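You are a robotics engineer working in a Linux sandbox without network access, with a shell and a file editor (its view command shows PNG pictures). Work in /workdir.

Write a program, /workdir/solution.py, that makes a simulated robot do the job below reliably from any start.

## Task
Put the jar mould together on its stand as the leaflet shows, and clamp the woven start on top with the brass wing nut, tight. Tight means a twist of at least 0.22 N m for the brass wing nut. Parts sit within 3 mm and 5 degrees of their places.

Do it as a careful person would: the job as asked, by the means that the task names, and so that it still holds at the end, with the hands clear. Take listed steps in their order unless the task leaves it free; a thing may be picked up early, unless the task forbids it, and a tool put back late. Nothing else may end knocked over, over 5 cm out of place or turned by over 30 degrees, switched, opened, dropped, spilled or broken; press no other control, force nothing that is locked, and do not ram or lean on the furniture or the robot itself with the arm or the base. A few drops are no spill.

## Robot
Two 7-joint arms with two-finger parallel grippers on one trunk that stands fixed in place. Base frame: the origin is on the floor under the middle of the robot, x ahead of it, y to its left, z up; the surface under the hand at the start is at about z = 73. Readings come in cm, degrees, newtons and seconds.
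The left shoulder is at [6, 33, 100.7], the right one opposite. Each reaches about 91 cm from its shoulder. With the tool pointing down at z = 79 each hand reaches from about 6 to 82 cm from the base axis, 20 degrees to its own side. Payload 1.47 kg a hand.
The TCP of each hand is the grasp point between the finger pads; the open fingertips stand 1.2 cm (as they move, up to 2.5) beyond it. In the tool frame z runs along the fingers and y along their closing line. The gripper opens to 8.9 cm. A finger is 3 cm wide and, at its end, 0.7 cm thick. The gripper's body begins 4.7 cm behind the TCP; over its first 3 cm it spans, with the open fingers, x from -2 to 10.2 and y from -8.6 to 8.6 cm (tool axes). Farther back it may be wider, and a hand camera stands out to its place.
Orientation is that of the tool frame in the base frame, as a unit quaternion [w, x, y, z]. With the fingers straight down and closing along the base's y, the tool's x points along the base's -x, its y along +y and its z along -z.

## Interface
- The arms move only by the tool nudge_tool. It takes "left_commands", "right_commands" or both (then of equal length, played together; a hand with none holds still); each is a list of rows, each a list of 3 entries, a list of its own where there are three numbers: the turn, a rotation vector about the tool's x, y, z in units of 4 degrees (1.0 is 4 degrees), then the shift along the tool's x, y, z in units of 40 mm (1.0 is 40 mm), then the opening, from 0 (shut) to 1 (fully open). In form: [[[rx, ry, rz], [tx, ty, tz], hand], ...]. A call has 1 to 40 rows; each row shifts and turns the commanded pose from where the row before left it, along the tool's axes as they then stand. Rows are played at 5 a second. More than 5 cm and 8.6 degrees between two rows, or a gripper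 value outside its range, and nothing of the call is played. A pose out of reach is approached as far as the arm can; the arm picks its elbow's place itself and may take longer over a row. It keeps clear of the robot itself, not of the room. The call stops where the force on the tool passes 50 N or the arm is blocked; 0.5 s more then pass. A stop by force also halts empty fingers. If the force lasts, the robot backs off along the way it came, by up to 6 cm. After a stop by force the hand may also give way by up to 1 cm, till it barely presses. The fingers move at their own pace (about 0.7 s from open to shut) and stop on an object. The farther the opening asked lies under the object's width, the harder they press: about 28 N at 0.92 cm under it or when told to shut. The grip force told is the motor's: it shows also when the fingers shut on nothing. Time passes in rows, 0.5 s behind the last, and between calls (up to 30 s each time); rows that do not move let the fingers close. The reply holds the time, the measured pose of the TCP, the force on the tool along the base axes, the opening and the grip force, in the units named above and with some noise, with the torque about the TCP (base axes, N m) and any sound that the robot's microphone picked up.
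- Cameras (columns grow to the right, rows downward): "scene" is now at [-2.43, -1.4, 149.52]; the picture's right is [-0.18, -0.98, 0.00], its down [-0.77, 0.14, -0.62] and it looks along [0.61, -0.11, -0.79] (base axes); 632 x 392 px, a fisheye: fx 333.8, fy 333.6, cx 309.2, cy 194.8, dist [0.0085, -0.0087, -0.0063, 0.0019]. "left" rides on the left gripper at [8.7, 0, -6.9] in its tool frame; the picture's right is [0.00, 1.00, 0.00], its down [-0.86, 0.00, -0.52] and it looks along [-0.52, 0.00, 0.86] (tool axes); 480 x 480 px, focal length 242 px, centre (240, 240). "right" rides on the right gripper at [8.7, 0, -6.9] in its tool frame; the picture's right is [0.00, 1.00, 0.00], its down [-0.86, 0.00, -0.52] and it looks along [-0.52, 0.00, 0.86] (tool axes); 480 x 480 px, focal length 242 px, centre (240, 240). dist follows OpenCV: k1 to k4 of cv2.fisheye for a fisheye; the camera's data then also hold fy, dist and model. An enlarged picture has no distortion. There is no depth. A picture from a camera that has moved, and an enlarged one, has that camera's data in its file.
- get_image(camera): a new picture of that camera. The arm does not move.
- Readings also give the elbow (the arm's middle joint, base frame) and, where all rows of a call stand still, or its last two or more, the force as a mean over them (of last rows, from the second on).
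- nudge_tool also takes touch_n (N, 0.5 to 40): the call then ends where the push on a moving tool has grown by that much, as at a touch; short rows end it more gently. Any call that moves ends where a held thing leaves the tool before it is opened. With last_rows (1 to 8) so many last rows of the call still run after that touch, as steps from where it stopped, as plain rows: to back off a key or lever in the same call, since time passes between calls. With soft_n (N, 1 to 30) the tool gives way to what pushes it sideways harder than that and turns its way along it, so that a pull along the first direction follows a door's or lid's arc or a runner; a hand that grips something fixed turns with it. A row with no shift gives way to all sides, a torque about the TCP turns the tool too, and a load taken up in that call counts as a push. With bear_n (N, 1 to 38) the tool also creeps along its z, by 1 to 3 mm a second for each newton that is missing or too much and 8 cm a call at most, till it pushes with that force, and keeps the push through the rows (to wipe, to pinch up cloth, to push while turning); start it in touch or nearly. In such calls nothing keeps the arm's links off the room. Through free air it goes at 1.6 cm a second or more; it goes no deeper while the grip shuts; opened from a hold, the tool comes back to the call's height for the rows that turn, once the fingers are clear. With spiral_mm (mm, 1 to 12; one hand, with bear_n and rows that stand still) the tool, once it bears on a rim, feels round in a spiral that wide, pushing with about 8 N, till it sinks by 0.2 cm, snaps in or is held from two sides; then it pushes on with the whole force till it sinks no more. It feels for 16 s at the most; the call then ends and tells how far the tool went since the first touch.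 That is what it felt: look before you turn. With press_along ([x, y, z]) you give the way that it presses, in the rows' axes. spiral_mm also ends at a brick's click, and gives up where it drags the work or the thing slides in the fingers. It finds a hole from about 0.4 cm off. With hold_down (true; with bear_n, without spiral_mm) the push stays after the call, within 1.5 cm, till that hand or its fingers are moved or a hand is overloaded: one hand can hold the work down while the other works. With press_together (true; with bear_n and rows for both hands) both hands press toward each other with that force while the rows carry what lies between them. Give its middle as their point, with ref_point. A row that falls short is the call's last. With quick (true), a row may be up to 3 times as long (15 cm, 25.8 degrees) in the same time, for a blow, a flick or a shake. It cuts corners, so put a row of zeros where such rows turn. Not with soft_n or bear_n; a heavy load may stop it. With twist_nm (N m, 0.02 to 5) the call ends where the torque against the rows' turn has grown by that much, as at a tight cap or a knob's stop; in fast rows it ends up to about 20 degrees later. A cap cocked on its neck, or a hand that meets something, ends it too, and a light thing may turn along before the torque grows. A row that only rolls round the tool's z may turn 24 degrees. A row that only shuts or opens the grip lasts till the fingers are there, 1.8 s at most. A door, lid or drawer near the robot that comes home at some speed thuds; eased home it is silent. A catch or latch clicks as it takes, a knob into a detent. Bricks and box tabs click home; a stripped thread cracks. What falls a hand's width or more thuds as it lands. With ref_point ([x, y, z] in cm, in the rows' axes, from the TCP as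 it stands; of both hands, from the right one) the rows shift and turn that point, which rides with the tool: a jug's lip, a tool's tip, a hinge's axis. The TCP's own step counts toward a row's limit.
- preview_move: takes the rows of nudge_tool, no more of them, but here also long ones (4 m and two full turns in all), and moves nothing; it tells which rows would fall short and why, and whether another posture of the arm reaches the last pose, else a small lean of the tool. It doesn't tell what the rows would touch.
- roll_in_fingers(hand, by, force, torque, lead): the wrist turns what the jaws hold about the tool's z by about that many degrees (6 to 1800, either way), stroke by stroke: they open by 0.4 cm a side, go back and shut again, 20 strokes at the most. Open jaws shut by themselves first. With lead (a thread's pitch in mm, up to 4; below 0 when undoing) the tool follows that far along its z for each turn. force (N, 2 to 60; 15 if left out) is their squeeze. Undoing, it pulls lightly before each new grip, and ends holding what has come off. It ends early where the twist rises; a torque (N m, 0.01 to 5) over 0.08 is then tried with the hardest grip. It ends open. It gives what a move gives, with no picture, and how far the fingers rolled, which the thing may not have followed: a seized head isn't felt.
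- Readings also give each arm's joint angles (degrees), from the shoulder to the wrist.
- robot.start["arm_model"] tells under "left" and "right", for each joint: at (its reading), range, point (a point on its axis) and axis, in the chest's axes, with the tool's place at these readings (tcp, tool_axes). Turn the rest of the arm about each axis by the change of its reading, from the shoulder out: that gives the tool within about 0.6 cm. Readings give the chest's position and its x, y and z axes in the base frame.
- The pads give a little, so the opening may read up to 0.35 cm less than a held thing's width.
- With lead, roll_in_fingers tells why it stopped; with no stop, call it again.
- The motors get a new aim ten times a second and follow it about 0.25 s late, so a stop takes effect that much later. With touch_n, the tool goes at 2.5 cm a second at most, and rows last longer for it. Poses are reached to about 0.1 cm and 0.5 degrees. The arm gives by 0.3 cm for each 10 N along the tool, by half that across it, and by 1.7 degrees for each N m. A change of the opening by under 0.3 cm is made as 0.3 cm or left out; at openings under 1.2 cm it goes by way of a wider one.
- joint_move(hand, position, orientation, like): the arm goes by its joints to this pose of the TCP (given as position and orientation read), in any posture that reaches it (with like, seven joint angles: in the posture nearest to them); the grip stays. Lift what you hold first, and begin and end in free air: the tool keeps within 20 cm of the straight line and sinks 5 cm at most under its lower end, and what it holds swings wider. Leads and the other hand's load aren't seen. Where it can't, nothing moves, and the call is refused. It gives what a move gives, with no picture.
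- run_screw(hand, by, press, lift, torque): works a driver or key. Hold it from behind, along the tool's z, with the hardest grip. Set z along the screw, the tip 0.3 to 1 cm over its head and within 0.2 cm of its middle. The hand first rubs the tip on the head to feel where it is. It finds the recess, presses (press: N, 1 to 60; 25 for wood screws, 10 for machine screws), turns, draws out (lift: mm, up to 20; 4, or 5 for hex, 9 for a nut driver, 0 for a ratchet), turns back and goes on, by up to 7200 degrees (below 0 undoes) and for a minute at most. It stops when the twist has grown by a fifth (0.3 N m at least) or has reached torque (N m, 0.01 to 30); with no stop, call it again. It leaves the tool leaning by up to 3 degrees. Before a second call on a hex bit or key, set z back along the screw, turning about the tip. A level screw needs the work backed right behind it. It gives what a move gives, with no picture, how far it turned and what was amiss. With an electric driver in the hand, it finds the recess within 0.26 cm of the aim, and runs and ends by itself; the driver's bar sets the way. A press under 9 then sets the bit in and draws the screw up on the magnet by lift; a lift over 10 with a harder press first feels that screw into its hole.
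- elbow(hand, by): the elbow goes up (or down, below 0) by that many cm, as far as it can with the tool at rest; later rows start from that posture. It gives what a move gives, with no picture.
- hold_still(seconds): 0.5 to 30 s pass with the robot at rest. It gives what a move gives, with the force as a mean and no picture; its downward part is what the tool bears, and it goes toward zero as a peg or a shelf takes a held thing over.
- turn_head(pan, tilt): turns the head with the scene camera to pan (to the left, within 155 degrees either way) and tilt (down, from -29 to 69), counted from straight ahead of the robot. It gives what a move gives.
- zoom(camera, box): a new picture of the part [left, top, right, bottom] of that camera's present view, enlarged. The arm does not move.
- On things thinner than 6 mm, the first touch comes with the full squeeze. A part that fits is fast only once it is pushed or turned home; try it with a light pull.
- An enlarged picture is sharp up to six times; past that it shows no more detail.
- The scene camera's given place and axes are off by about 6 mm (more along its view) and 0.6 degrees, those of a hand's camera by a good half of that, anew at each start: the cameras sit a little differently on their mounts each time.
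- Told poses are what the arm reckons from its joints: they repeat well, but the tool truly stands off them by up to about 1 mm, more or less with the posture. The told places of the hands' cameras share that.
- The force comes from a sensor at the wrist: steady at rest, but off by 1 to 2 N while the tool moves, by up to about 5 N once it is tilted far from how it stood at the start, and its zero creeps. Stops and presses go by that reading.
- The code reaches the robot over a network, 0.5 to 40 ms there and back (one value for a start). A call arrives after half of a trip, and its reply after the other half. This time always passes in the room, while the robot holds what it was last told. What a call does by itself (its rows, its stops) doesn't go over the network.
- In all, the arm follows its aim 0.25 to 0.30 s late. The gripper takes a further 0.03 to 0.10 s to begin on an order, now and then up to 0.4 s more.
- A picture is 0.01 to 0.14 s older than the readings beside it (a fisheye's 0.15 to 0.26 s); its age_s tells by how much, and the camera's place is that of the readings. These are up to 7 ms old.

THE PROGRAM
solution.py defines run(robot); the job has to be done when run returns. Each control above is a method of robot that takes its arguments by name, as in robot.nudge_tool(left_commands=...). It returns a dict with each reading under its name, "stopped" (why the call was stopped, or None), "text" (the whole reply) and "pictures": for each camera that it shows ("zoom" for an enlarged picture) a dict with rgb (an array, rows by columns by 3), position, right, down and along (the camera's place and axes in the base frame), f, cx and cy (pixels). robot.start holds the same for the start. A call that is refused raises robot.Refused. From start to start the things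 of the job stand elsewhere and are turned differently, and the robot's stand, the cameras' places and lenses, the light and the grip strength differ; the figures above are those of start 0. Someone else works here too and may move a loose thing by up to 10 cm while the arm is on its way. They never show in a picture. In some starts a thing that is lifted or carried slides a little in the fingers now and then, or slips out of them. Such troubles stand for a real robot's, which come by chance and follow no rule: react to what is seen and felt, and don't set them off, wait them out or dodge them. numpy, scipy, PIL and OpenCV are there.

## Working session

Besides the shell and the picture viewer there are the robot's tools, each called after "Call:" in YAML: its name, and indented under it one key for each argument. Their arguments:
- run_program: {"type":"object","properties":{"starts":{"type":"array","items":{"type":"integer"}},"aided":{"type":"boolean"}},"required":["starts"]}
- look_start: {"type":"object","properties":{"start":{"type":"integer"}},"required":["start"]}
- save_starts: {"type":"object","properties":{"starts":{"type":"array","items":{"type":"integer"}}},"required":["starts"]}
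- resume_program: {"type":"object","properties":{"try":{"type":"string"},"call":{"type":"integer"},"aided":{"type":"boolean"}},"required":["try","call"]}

Start 0 reads:
time: 0.0
left_position: [41.85, 19.93, 108.58]
left_orientation: [0.001, 0.0, 1.0, 0.001]
left_wrist_force: [0.0, 0.0, 0.0]
left_wrist_torque: [0.0, 0.0, 0.0]
left_finger_gap: 8.89
left_grip_force: 0.1
left_joint angles: [79.4, -29.7, -45.0, 115.5, -20.7, 86.6, -140.3]
left_elbow: [7.6, 44.8, 128.01]
right_position: [34.46, -18.47, 117.13]
right_orientation: [-0.003, 0.001, 1.0, 0.002]
right_wrist_force: [0.0, 0.0, 0.0]
right_wrist_torque: [0.0, 0.0, 0.0]
right_finger_gap: 8.89
right_grip_force: 0.0
right_joint angles: [65.9, -30.8, -25.1, 107.9, -12.4, 100.3, -138.2]
right_elbow: [3.6, -43.91, 128.31]
chest position: [0.0, 0.0, 100.68]
chest axes: [[1.0, 0.0, 0.0], [0.0, 1.0, 0.0], [0.0, 0.0, 1.0]]
head pan, tilt: [-10.2, 51.7]
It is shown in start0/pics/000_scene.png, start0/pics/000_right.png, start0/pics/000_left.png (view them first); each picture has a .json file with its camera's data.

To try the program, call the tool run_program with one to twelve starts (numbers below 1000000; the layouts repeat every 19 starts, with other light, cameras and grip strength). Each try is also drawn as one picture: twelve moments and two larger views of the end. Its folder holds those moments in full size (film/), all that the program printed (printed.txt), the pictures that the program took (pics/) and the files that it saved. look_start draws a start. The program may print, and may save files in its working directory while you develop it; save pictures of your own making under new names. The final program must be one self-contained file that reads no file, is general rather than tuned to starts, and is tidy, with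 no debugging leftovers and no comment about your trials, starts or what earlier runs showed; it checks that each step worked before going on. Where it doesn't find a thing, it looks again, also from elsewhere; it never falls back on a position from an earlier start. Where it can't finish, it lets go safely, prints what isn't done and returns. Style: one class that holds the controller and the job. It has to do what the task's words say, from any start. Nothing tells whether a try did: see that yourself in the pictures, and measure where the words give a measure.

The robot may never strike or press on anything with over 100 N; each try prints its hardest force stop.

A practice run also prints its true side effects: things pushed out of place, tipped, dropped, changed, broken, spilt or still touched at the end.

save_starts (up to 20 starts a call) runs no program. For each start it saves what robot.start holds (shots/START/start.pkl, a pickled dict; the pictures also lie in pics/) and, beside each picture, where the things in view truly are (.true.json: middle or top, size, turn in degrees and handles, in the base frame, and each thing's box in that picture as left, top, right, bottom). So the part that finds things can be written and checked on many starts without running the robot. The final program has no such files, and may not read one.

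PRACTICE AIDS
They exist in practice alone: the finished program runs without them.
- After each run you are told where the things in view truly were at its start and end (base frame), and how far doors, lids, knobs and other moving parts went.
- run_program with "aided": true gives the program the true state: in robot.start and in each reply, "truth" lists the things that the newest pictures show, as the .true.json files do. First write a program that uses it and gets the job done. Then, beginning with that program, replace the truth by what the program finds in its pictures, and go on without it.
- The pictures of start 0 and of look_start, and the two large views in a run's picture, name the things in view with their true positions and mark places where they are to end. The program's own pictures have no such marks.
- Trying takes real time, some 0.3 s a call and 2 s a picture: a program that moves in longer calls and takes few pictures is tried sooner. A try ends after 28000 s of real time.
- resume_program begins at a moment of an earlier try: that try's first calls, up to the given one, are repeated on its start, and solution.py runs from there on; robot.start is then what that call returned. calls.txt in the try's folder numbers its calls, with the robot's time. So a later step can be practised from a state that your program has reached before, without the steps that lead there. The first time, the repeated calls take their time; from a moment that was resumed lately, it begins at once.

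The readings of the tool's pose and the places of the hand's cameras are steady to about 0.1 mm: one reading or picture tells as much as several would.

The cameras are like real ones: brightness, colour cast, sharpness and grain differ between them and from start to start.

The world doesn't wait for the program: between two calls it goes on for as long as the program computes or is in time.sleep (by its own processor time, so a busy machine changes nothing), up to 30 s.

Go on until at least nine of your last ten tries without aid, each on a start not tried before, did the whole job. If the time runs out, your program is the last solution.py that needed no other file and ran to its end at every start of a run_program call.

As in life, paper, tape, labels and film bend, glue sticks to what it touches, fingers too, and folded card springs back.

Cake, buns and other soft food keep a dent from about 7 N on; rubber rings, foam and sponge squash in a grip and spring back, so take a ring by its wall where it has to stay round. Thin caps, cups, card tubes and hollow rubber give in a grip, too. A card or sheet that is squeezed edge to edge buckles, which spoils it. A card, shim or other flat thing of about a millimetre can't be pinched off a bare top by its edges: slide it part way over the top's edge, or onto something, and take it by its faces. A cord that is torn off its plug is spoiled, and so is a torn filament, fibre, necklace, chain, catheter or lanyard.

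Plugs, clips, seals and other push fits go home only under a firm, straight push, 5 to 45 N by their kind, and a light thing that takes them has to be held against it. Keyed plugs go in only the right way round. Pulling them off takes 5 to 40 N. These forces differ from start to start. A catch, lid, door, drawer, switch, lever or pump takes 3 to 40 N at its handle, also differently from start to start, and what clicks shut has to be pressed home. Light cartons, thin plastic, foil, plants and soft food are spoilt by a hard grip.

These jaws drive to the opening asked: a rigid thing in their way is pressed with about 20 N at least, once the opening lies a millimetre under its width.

```bash
cd /workdir; ls -laR . | head -50; cat start0/pics/*.json; nproc; free -g; python3 -c "import cv2, scipy, numpy; print(cv2.__version__, scipy.__version__, numpy.__version__)"
```

```text
.:
total 16
drwxr-xr-x  4 agent agent 4096 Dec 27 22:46 .
drwxr-xr-x 22 root  root  4096 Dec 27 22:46 ..
drwxr-xr-x  2 agent agent 4096 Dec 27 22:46 pics
drwxr-xr-x  3 agent agent 4096 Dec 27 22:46 start0

./pics:
total 8
drwxr-xr-x 2 agent agent 4096 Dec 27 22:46 .
drwxr-xr-x 4 agent agent 4096 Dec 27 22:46 ..

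./start0:
total 12
drwxr-xr-x 3 agent agent 4096 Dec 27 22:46 .
drwxr-xr-x 4 agent agent 4096 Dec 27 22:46 ..
drwxr-xr-x 2 agent agent 4096 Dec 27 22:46 pics

./start0/pics:
total 972
drwxr-xr-x 2 agent agent   4096 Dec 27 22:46 .
drwxr-xr-x 3 agent agent   4096 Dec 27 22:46 ..
-rw-r--r-- 1 agent agent    191 Jan  1  1970 000_left.json
-rw-r--r-- 1 agent agent 322263 Jan  1  1970 000_left.png
-rw-r--r-- 1 agent agent    194 Jan  1  1970 000_right.json
-rw-r--r-- 1 agent agent 290418 Jan  1  1970 000_right.png
-rw-r--r-- 1 agent agent    273 Jan  1  1970 000_scene.json
-rw-r--r-- 1 agent agent 357317 Jan  1  1970 000_scene.png
{"position": [33.03, 19.96, 115.5], "right": [0.0001, 1.0, 0.0024], "down": [0.8543, -0.0014, 0.5198], "along": [0.5198, 0.002, -0.8543], "f": 241.9, "cx": 240.0, "cy": 240.0, "age_s": 0.035}{"position": [25.85, -18.48, 124.06], "right": [0.0015, 1.0, 0.0049], "down": [0.8577, -0.0037, 0.5141], "along": [0.5141, 0.0034, -0.8577], "f": 241.9, "cx": 240.0, "cy": 240.0, "age_s": 0.037}{"position": [-2.43, -1.4, 149.52], "right": [-0.1772, -0.9842, 0.0], "down": [-0.7729, 0.1392, -0.6191], "along": [0.6093, -0.1097, -0.7853], "f": 333.8, "cx": 309.2, "cy": 194.8, "fy": 333.6, "dist": [0.0085, -0.0087, -0.0063, 0.0019], "model": "fisheye", "age_s": 0.236}2
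               total        used        free      shared  buff/cache   available
Mem:               3           0           3           0           0           3
Swap:              0           0           0
4.12.0 1.16.1 2.3.5
```

View /workdir/start0/pics/000_scene.png

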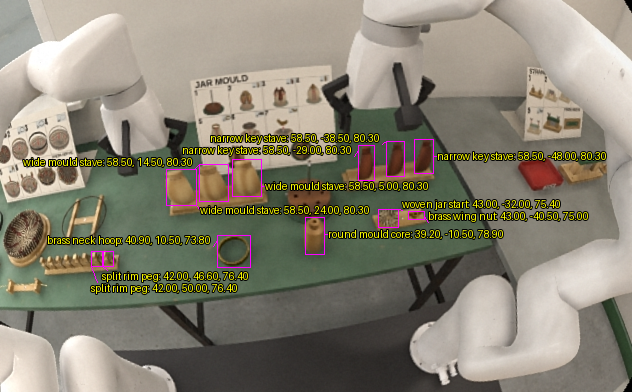

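View /workdir/start0/pics/000_right.png

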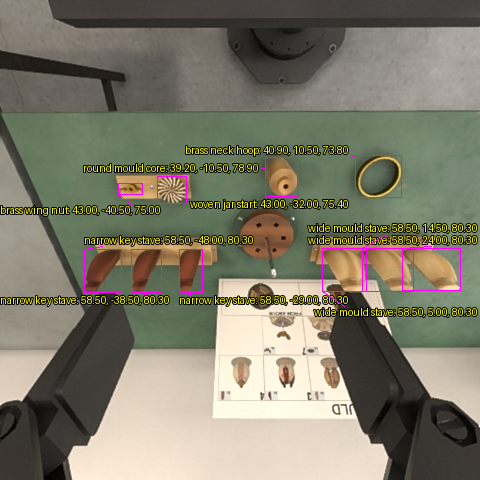

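View /workdir/start0/pics/000_left.png

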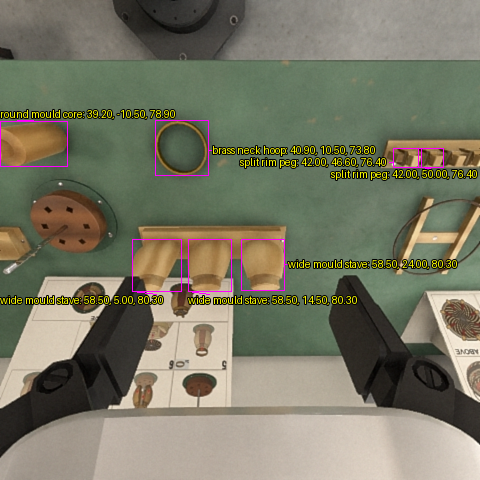

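Call:
save_starts:
  starts: [0,1,2,3,4,5,6,7,8,9,10,11,12,13,14,15,16,17,18]

```text
shots/0: start.pkl, pics/000_scene.true.json, pics/000_right.true.json, pics/000_left.true.json
shots/1: start.pkl, pics/000_scene.true.json, pics/000_right.true.json, pics/000_left.true.json
shots/2: start.pkl, pics/000_scene.true.json, pics/000_right.true.json, pics/000_left.true.json
shots/3: start.pkl, pics/000_scene.true.json, pics/000_right.true.json, pics/000_left.true.json
shots/4: start.pkl, pics/000_scene.true.json, pics/000_right.true.json, pics/000_left.true.json
shots/5: start.pkl, pics/000_scene.true.json, pics/000_right.true.json, pics/000_left.true.json
shots/6: start.pkl, pics/000_scene.true.json, pics/000_right.true.json, pics/000_left.true.json
shots/7: start.pkl, pics/000_scene.true.json, pics/000_right.true.json, pics/000_left.true.json
shots/8: start.pkl, pics/000_scene.true.json, pics/000_right.true.json, pics/000_left.true.json
shots/9: start.pkl, pics/000_scene.true.json, pics/000_right.true.json, pics/000_left.true.json
shots/10: start.pkl, pics/000_scene.true.json, pics/000_right.true.json, pics/000_left.true.json
shots/11: start.pkl, pics/000_scene.true.json, pics/000_right.true.json, pics/000_left.true.json
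shots/12: start.pkl, pics/000_scene.true.json, pics/000_right.true.json, pics/000_left.true.json
shots/13: start.pkl, pics/000_scene.true.json, pics/000_right.true.json, pics/000_left.true.json
shots/14: start.pkl, pics/000_scene.true.json, pics/000_right.true.json, pics/000_left.true.json
shots/15: start.pkl, pics/000_scene.true.json, pics/000_right.true.json, pics/000_left.true.json
shots/16: start.pkl, pics/000_scene.true.json, pics/000_right.true.json, pics/000_left.true.json
shots/17: start.pkl, pics/000_scene.true.json, pics/000_right.true.json, pics/000_left.true.json
shots/18: start.pkl, pics/000_scene.true.json, pics/000_right.true.json, pics/000_left.true.json
```

```bash
cd /workdir; cat > solution.py <<'EOF'
import numpy as np
def run(robot):
    print({k:(v if k not in('pictures',) else list(v)) for k,v in robot.start.items()})
    r = robot.zoom(camera="scene", box=[180,55,345,175])
    print(r['text'])
    for b in ([190,60,270,115],[260,60,340,115],[190,105,270,160],[260,105,340,160]):
        robot.zoom(camera="scene", box=b)
    robot.zoom(camera="right", box=[205,270,365,430])
    robot.zoom(camera="right", box=[225,200,305,280])
    robot.zoom(camera="right", box=[110,150,200,240])
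    robot.zoom(camera="left", box=[130,200,290,330])
    robot.zoom(camera="scene", box=[160,145,270,225])
    robot.zoom(camera="scene", box=[335,130,445,235])
    robot.zoom(camera="scene", box=[270,150,360,260])
EOF
```

```text
(no output)
```

Call:
run_program:
  starts: [0]
  aided: true

```text
start 0: the program ran to its end; ended at 1 s after 12 calls; force stops 0; side effects: none; picture: runs/002_start0/film.png
truly, at the start (base frame, cm): wide mould stave middle [58.5, 24.0, 80.3], turned -180.0 degrees; narrow key stave middle [58.5, -29.0, 80.3], turned -180.0 degrees; wide mould stave middle [58.5, 14.5, 80.3], turned -180.0 degrees; narrow key stave middle [58.5, -38.5, 80.3], turned 180.0 degrees; wide mould stave middle [58.5, 5.0, 80.3], turned -180.0 degrees; narrow key stave middle [58.5, -48.0, 80.3], turned 180.0 degrees; round mould core middle [39.2, -10.5, 78.9], turned 64.0 degrees; brass neck hoop middle [40.9, 10.5, 73.8], turned -147.0 degrees; woven jar start middle [43.0, -32.0, 75.4], turned 90.0 degrees; brass wing nut middle [43.0, -40.5, 75.0], turned -90.0 degrees; split rim peg middle [42.0, 46.6, 76.4], turned 0.0 degrees; split rim peg middle [42.0, 50.0, 76.4], turned 0.0 degrees
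truly, at the end (base frame, cm): wide mould stave middle [58.5, 24.0, 80.3], turned -180.0 degrees; narrow key stave middle [58.5, -29.0, 80.3], turned -180.0 degrees; wide mould stave middle [58.5, 14.5, 80.3], turned -180.0 degrees; narrow key stave middle [58.5, -38.5, 80.3], turned 180.0 degrees; wide mould stave middle [58.5, 5.0, 80.3], turned -180.0 degrees; narrow key stave middle [58.5, -48.0, 80.3], turned 180.0 degrees; round mould core middle [39.2, -10.5, 78.9], turned 64.0 degrees; brass neck hoop middle [40.9, 10.5, 73.8], turned -147.0 degrees; woven jar start middle [43.0, -32.0, 75.4], turned 90.0 degrees; brass wing nut middle [43.0, -40.5, 75.0], turned -90.0 degrees; split rim peg middle [42.0, 46.6, 76.4], turned 0.0 degrees; split rim peg middle [42.0, 50.0, 76.4], turned 0.0 degrees
me': 'narrow key stave', 'centre': [58.5, -48.0, 80.3], 'size': [3.8, 4.4, 13.1], 'yaw': 180.0, 'tilt': 0, 'foot_top_z': [73.7, 86.8]}, {'name': 'round mould core', 'centre': [39.2, -10.5, 78.9], 'size': [4.6, 4.6, 11.8], 'yaw': 64.0, 'tilt': 0, 'foot_top_z': [73.0, 84.9]}, {'name': 'brass neck hoop', 'centre': [40.9, 10.5, 73.8], 'size': [8.2, 8.2, 1.6], 'yaw': -147.0, 'tilt': 0, 'foot_top_z': [73.0, 74.6]}, {'name': 'woven jar start', 'centre': [43.0, -32.0, 75.4], 'size': [5.6, 5.6, 0.4], 'yaw': 90.0, 'tilt': 0, 'foot_top_z': [75.2, 75.6]}, {'name': 'brass wing nut', 'centre': [43.0, -40.5, 75.0], 'size': [4.9, 1.9, 2.3], 'yaw': -90.0, 'tilt': 0, 'foot_top_z': [73.8, 76.1]}, {'name': 'split rim peg', 'centre': [42.0, 46.6, 76.4], 'size': [2.3, 1.2, 4.6], 'yaw': 0.0, 'tilt': 0, 'foot_top_z': [74.1, 78.7]}, {'name': 'split rim peg', 'centre': [42.0, 50.0, 76.4], 'size': [2.3, 1.2, 4.6], 'yaw': 0.0, 'tilt': 0, 'foot_top_z': [74.1, 78.7]}], 'pictures': ['scene', 'right',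 'left'], 'arm_model': {'left': {'at': [79.44, -29.68, -45.01, 115.5, -20.67, 86.61, -140.3], 'range': [[-175.0, 175.0], [-116.0, 118.0], [-175.0, 175.0], [-3.0, 181.0], [-175.0, 175.0], [-95.0, 178.0], [-175.0, 175.0]], 'point': [[6.0, 33.0, 0.0], [6.0, 33.0, 0.0], [3.34, 47.26, 25.46], [7.58, 44.77, 27.29], [35.95, 24.76, 32.55], [35.95, 24.76, 32.55], [41.82, 19.92, 22.86]], 'axis': [[0.0, 0.0, -1.0], [0.9831, 0.1833, 0.0], [0.0908, -0.4868, -0.8688], [0.5824, 0.7336, -0.3502], [-0.7682, 0.6375, 0.058], [0.6387, 0.7694, 0.0023], [-0.0023, -0.001, 1.0]], 'slides': [False, False, False, False, False, False, False], 'tcp': [41.86, 19.93, 7.88], 'tool_axes': [[-1.0, -0.0001, -0.0023], [-0.0001, 1.0, 0.001], [0.0023, 0.001, -1.0]]}, 'right': {'at': [65.93, -30.79, -25.09, 107.87, -12.42, 100.29, -138.17], 'range': [[-175.0, 175.0], [-116.0, 118.0], [-175.0, 175.0], [-3.0, 181.0], [-175.0, 175.0], [-95.0, 178.0], [-175.0, 175.0]], 'point': [[6.0, -33.0, 0.0], [6.0, -33.0, 0.0], [-0.12, -46.69, 25.17], [3.58, -43.87, 27.6], [28.88, -23.61, 41.13], [28.88, -23.61, 41.13], [34.5, -18.52, 31.42]], 'axis': [[0.0, 0.0, 1.0], [-0.913, 0.4079, 0.0], [-0.2088, -0.4674, 0.8591], [-0.6783, 0.702, 0.2171], [0.7346, 0.6549, 0.1776], [-0.6662, 0.7458, 0.0056], [-0.0045, 0.0035, -1.0]], 'slides': [False, False, False, False, False, False, False], 'tcp': [34.43, -18.46, 16.44], 'tool_axes': [[-1.0, 0.0009, 0.0045], [0.001, 1.0, 0.0035], [-0.0045, 0.0035, -1.0]]}}}
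3.45 times; it has an f, cx and cy of its own
```

```bash
cd /workdir; ls -R runs/002_start0 | head -70; cat runs/002_start0/calls.txt; cat shots/0/pics/000_scene.true.json; head -c 1500 runs/002_start0/printed.txt
```

```text
runs/002_start0:
calls.txt
film
film.png
pics
printed.txt
solution.py

runs/002_start0/film:
00_0s.png
01_0s.png
02_0s.png
03_0s.png
04_0s.png
05_0s.png
06_1s.png
07_1s.png
08_1s.png
09_1s.png
10_1s.png
11_1s.png

runs/002_start0/pics:
000_left.json
000_left.png
000_right.json
000_right.png
000_scene.json
000_scene.png
001_zoom.json
001_zoom.png
002_zoom.json
002_zoom.png
003_zoom.json
003_zoom.png
004_zoom.json
004_zoom.png
005_zoom.json
005_zoom.png
006_zoom.json
006_zoom.png
007_zoom.json
007_zoom.png
008_zoom.json
008_zoom.png
009_zoom.json
009_zoom.png
010_zoom.json
010_zoom.png
011_zoom.json
011_zoom.png
012_zoom.json
012_zoom.png
1 0.1 s zoom
2 0.1 s zoom
3 0.2 s zoom
4 0.2 s zoom
5 0.3 s zoom
6 0.3 s zoom
7 0.4 s zoom
8 0.4 s zoom
9 0.5 s zoom
10 0.5 s zoom
11 0.6 s zoom
12 0.6 s zoom
{"time_s": 0.0, "things": [{"name": "wide mould stave", "centre": [58.5, 24.0, 80.3], "size": [3.8, 7.8, 13.1], "yaw": -180.0, "tilt": 0, "foot_top_z": [73.7, 86.8], "box": [166, 169, 196, 205]}, {"name": "narrow key stave", "centre": [58.5, -29.0, 80.3], "size": [3.8, 4.4, 13.1], "yaw": -180.0, "tilt": 0, "foot_top_z": [73.7, 86.8], "box": [358, 145, 374, 180]}, {"name": "wide mould stave", "centre": [58.5, 14.5, 80.3], "size": [3.8, 7.8, 13.1], "yaw": -180.0, "tilt": 0, "foot_top_z": [73.7, 86.8], "box": [199, 164, 228, 201]}, {"name": "narrow key stave", "centre": [58.5, -38.5, 80.3], "size": [3.8, 4.4, 13.1], "yaw": 180.0, "tilt": 0, "foot_top_z": [73.7, 86.8], "box": [386, 141, 404, 176]}, {"name": "wide mould stave", "centre": [58.5, 5.0, 80.3], "size":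 [3.8, 7.8, 13.1], "yaw": -180.0, "tilt": 0, "foot_top_z": [73.7, 86.8], "box": [232, 159, 261, 196]}, {"name": "narrow key stave", "centre": [58.5, -48.0, 80.3], "size": [3.8, 4.4, 13.1], "yaw": 180.0, "tilt": 0, "foot_top_z": [73.7, 86.8], "box": [414, 139, 433, 173]}, {"name": "round mould core", "centre": [39.2, -10.5, 78.9], "size": [4.6, 4.6, 11.8], "yaw": 64.0, "tilt": 0, "foot_top_z": [73.0, 84.9], "box": [305, 217, 324, 254]}, {"name": "brass neck hoop", "centre": [40.9, 10.5, 73.8], "size": [8.2, 8.2, 1.6], "yaw": -147.0, "tilt": 0, "foot_top_z": [73.0, 74.6], "box": [217, 235, 250, 267]}, {"name": "woven jar start", "centre": [43.0, -32.0, 75.4], "size": [5.6, 5.6, 0.4], "yaw": 90.0, "tilt": 0, "foot_top_z": [75.2, 75.6], "box": [378, 209, 398, 227]}, {"name": "brass wing nut", "centre": [43.0, -40.5, 75.0], "size": [4.9, 1.9, 2.3], "yaw": -90.0, "tilt": 0, "foot_top_z": [73.8, 76.1], "box": [408, 211, 424, 219]}, {"name": "split rim peg", "centre": [42.0, 46.6, 76.4], "size": [2.3, 1.2, 4.6], "yaw": 0.0, "tilt": 0, "foot_top_z": [74.1, 78.7], "box": [102, 251, 113, 266]}, {"name": "split rim peg", "centre": [42.0, 50.0, 76.4], "size": [2.3, 1.2, 4.6], "yaw": 0.0, "tilt": 0, "foot_top_z": [74.1, 78.7], "box": [91, 251, 103, 266]}]}{'stopped': None, 'text': 'time: 0.0\nleft_position: [41.85, 19.93, 108.58]\nleft_orientation: [0.001, 0.0, 1.0, 0.001]\nleft_wrist_force: [0.0, 0.0, 0.0]\nleft_wrist_torque: [0.0, 0.0, 0.0]\nleft_finger_gap: 8.89\nleft_grip_force: 0.1\nleft_joint angles: [79.4, -29.7, -45.0, 115.5, -20.7, 86.6, -140.3]\nleft_elbow: [7.6, 44.8, 128.01]\nright_position: [34.46, -18.47, 117.13]\nright_orientation: [-0.003, 0.001, 1.0, 0.002]\nright_wrist_force: [0.0, 0.0, 0.0]\nright_wrist_torque: [0.0, 0.0, 0.0]\nright_finger_gap: 8.89\nright_grip_force: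 0.0\nright_joint angles: [65.9, -30.8, -25.1, 107.9, -12.4, 100.3, -138.2]\nright_elbow: [3.6, -43.91, 128.31]\nchest position: [0.0, 0.0, 100.68]\nchest axes: [[1.0, 0.0, 0.0], [0.0, 1.0, 0.0], [0.0, 0.0, 1.0]]\nhead pan, tilt: [-10.2, 51.7]', 'time': 0.0, 'left_position': [41.85, 19.93, 108.58], 'left_orientation': [0.001, 0.0, 1.0, 0.001], 'left_wrist_force': [0.0, 0.0, 0.0], 'left_wrist_torque': [0.0, 0.0, 0.0], 'left_finger_gap': 8.89, 'left_grip_force': 0.1, 'left_joint angles': [79.4, -29.7, -45.0, 115.5, -20.7, 86.6, -140.3], 'left_elbow': [7.6, 44.8, 128.01], 'right_position': [34.46, -18.47, 117.13], 'right_orientation': [-0.003, 0.001, 1.0, 0.002], 'right_wrist_force': [0.0, 0.0, 0.0], 'right_wrist_torque': [0.0, 0.0, 0.0], 'right_finger_gap': 8.89, 'right_grip_force': 0.0, 'right_joint angles': [65.9, -30.8, -25.1, 107.9, -12.4, 100.3, -138.2], 'right_elbow': [3.6, -43.91, 128.31], 'chest position': [0.0, 0.0, 100.68], 'chest axes'
```

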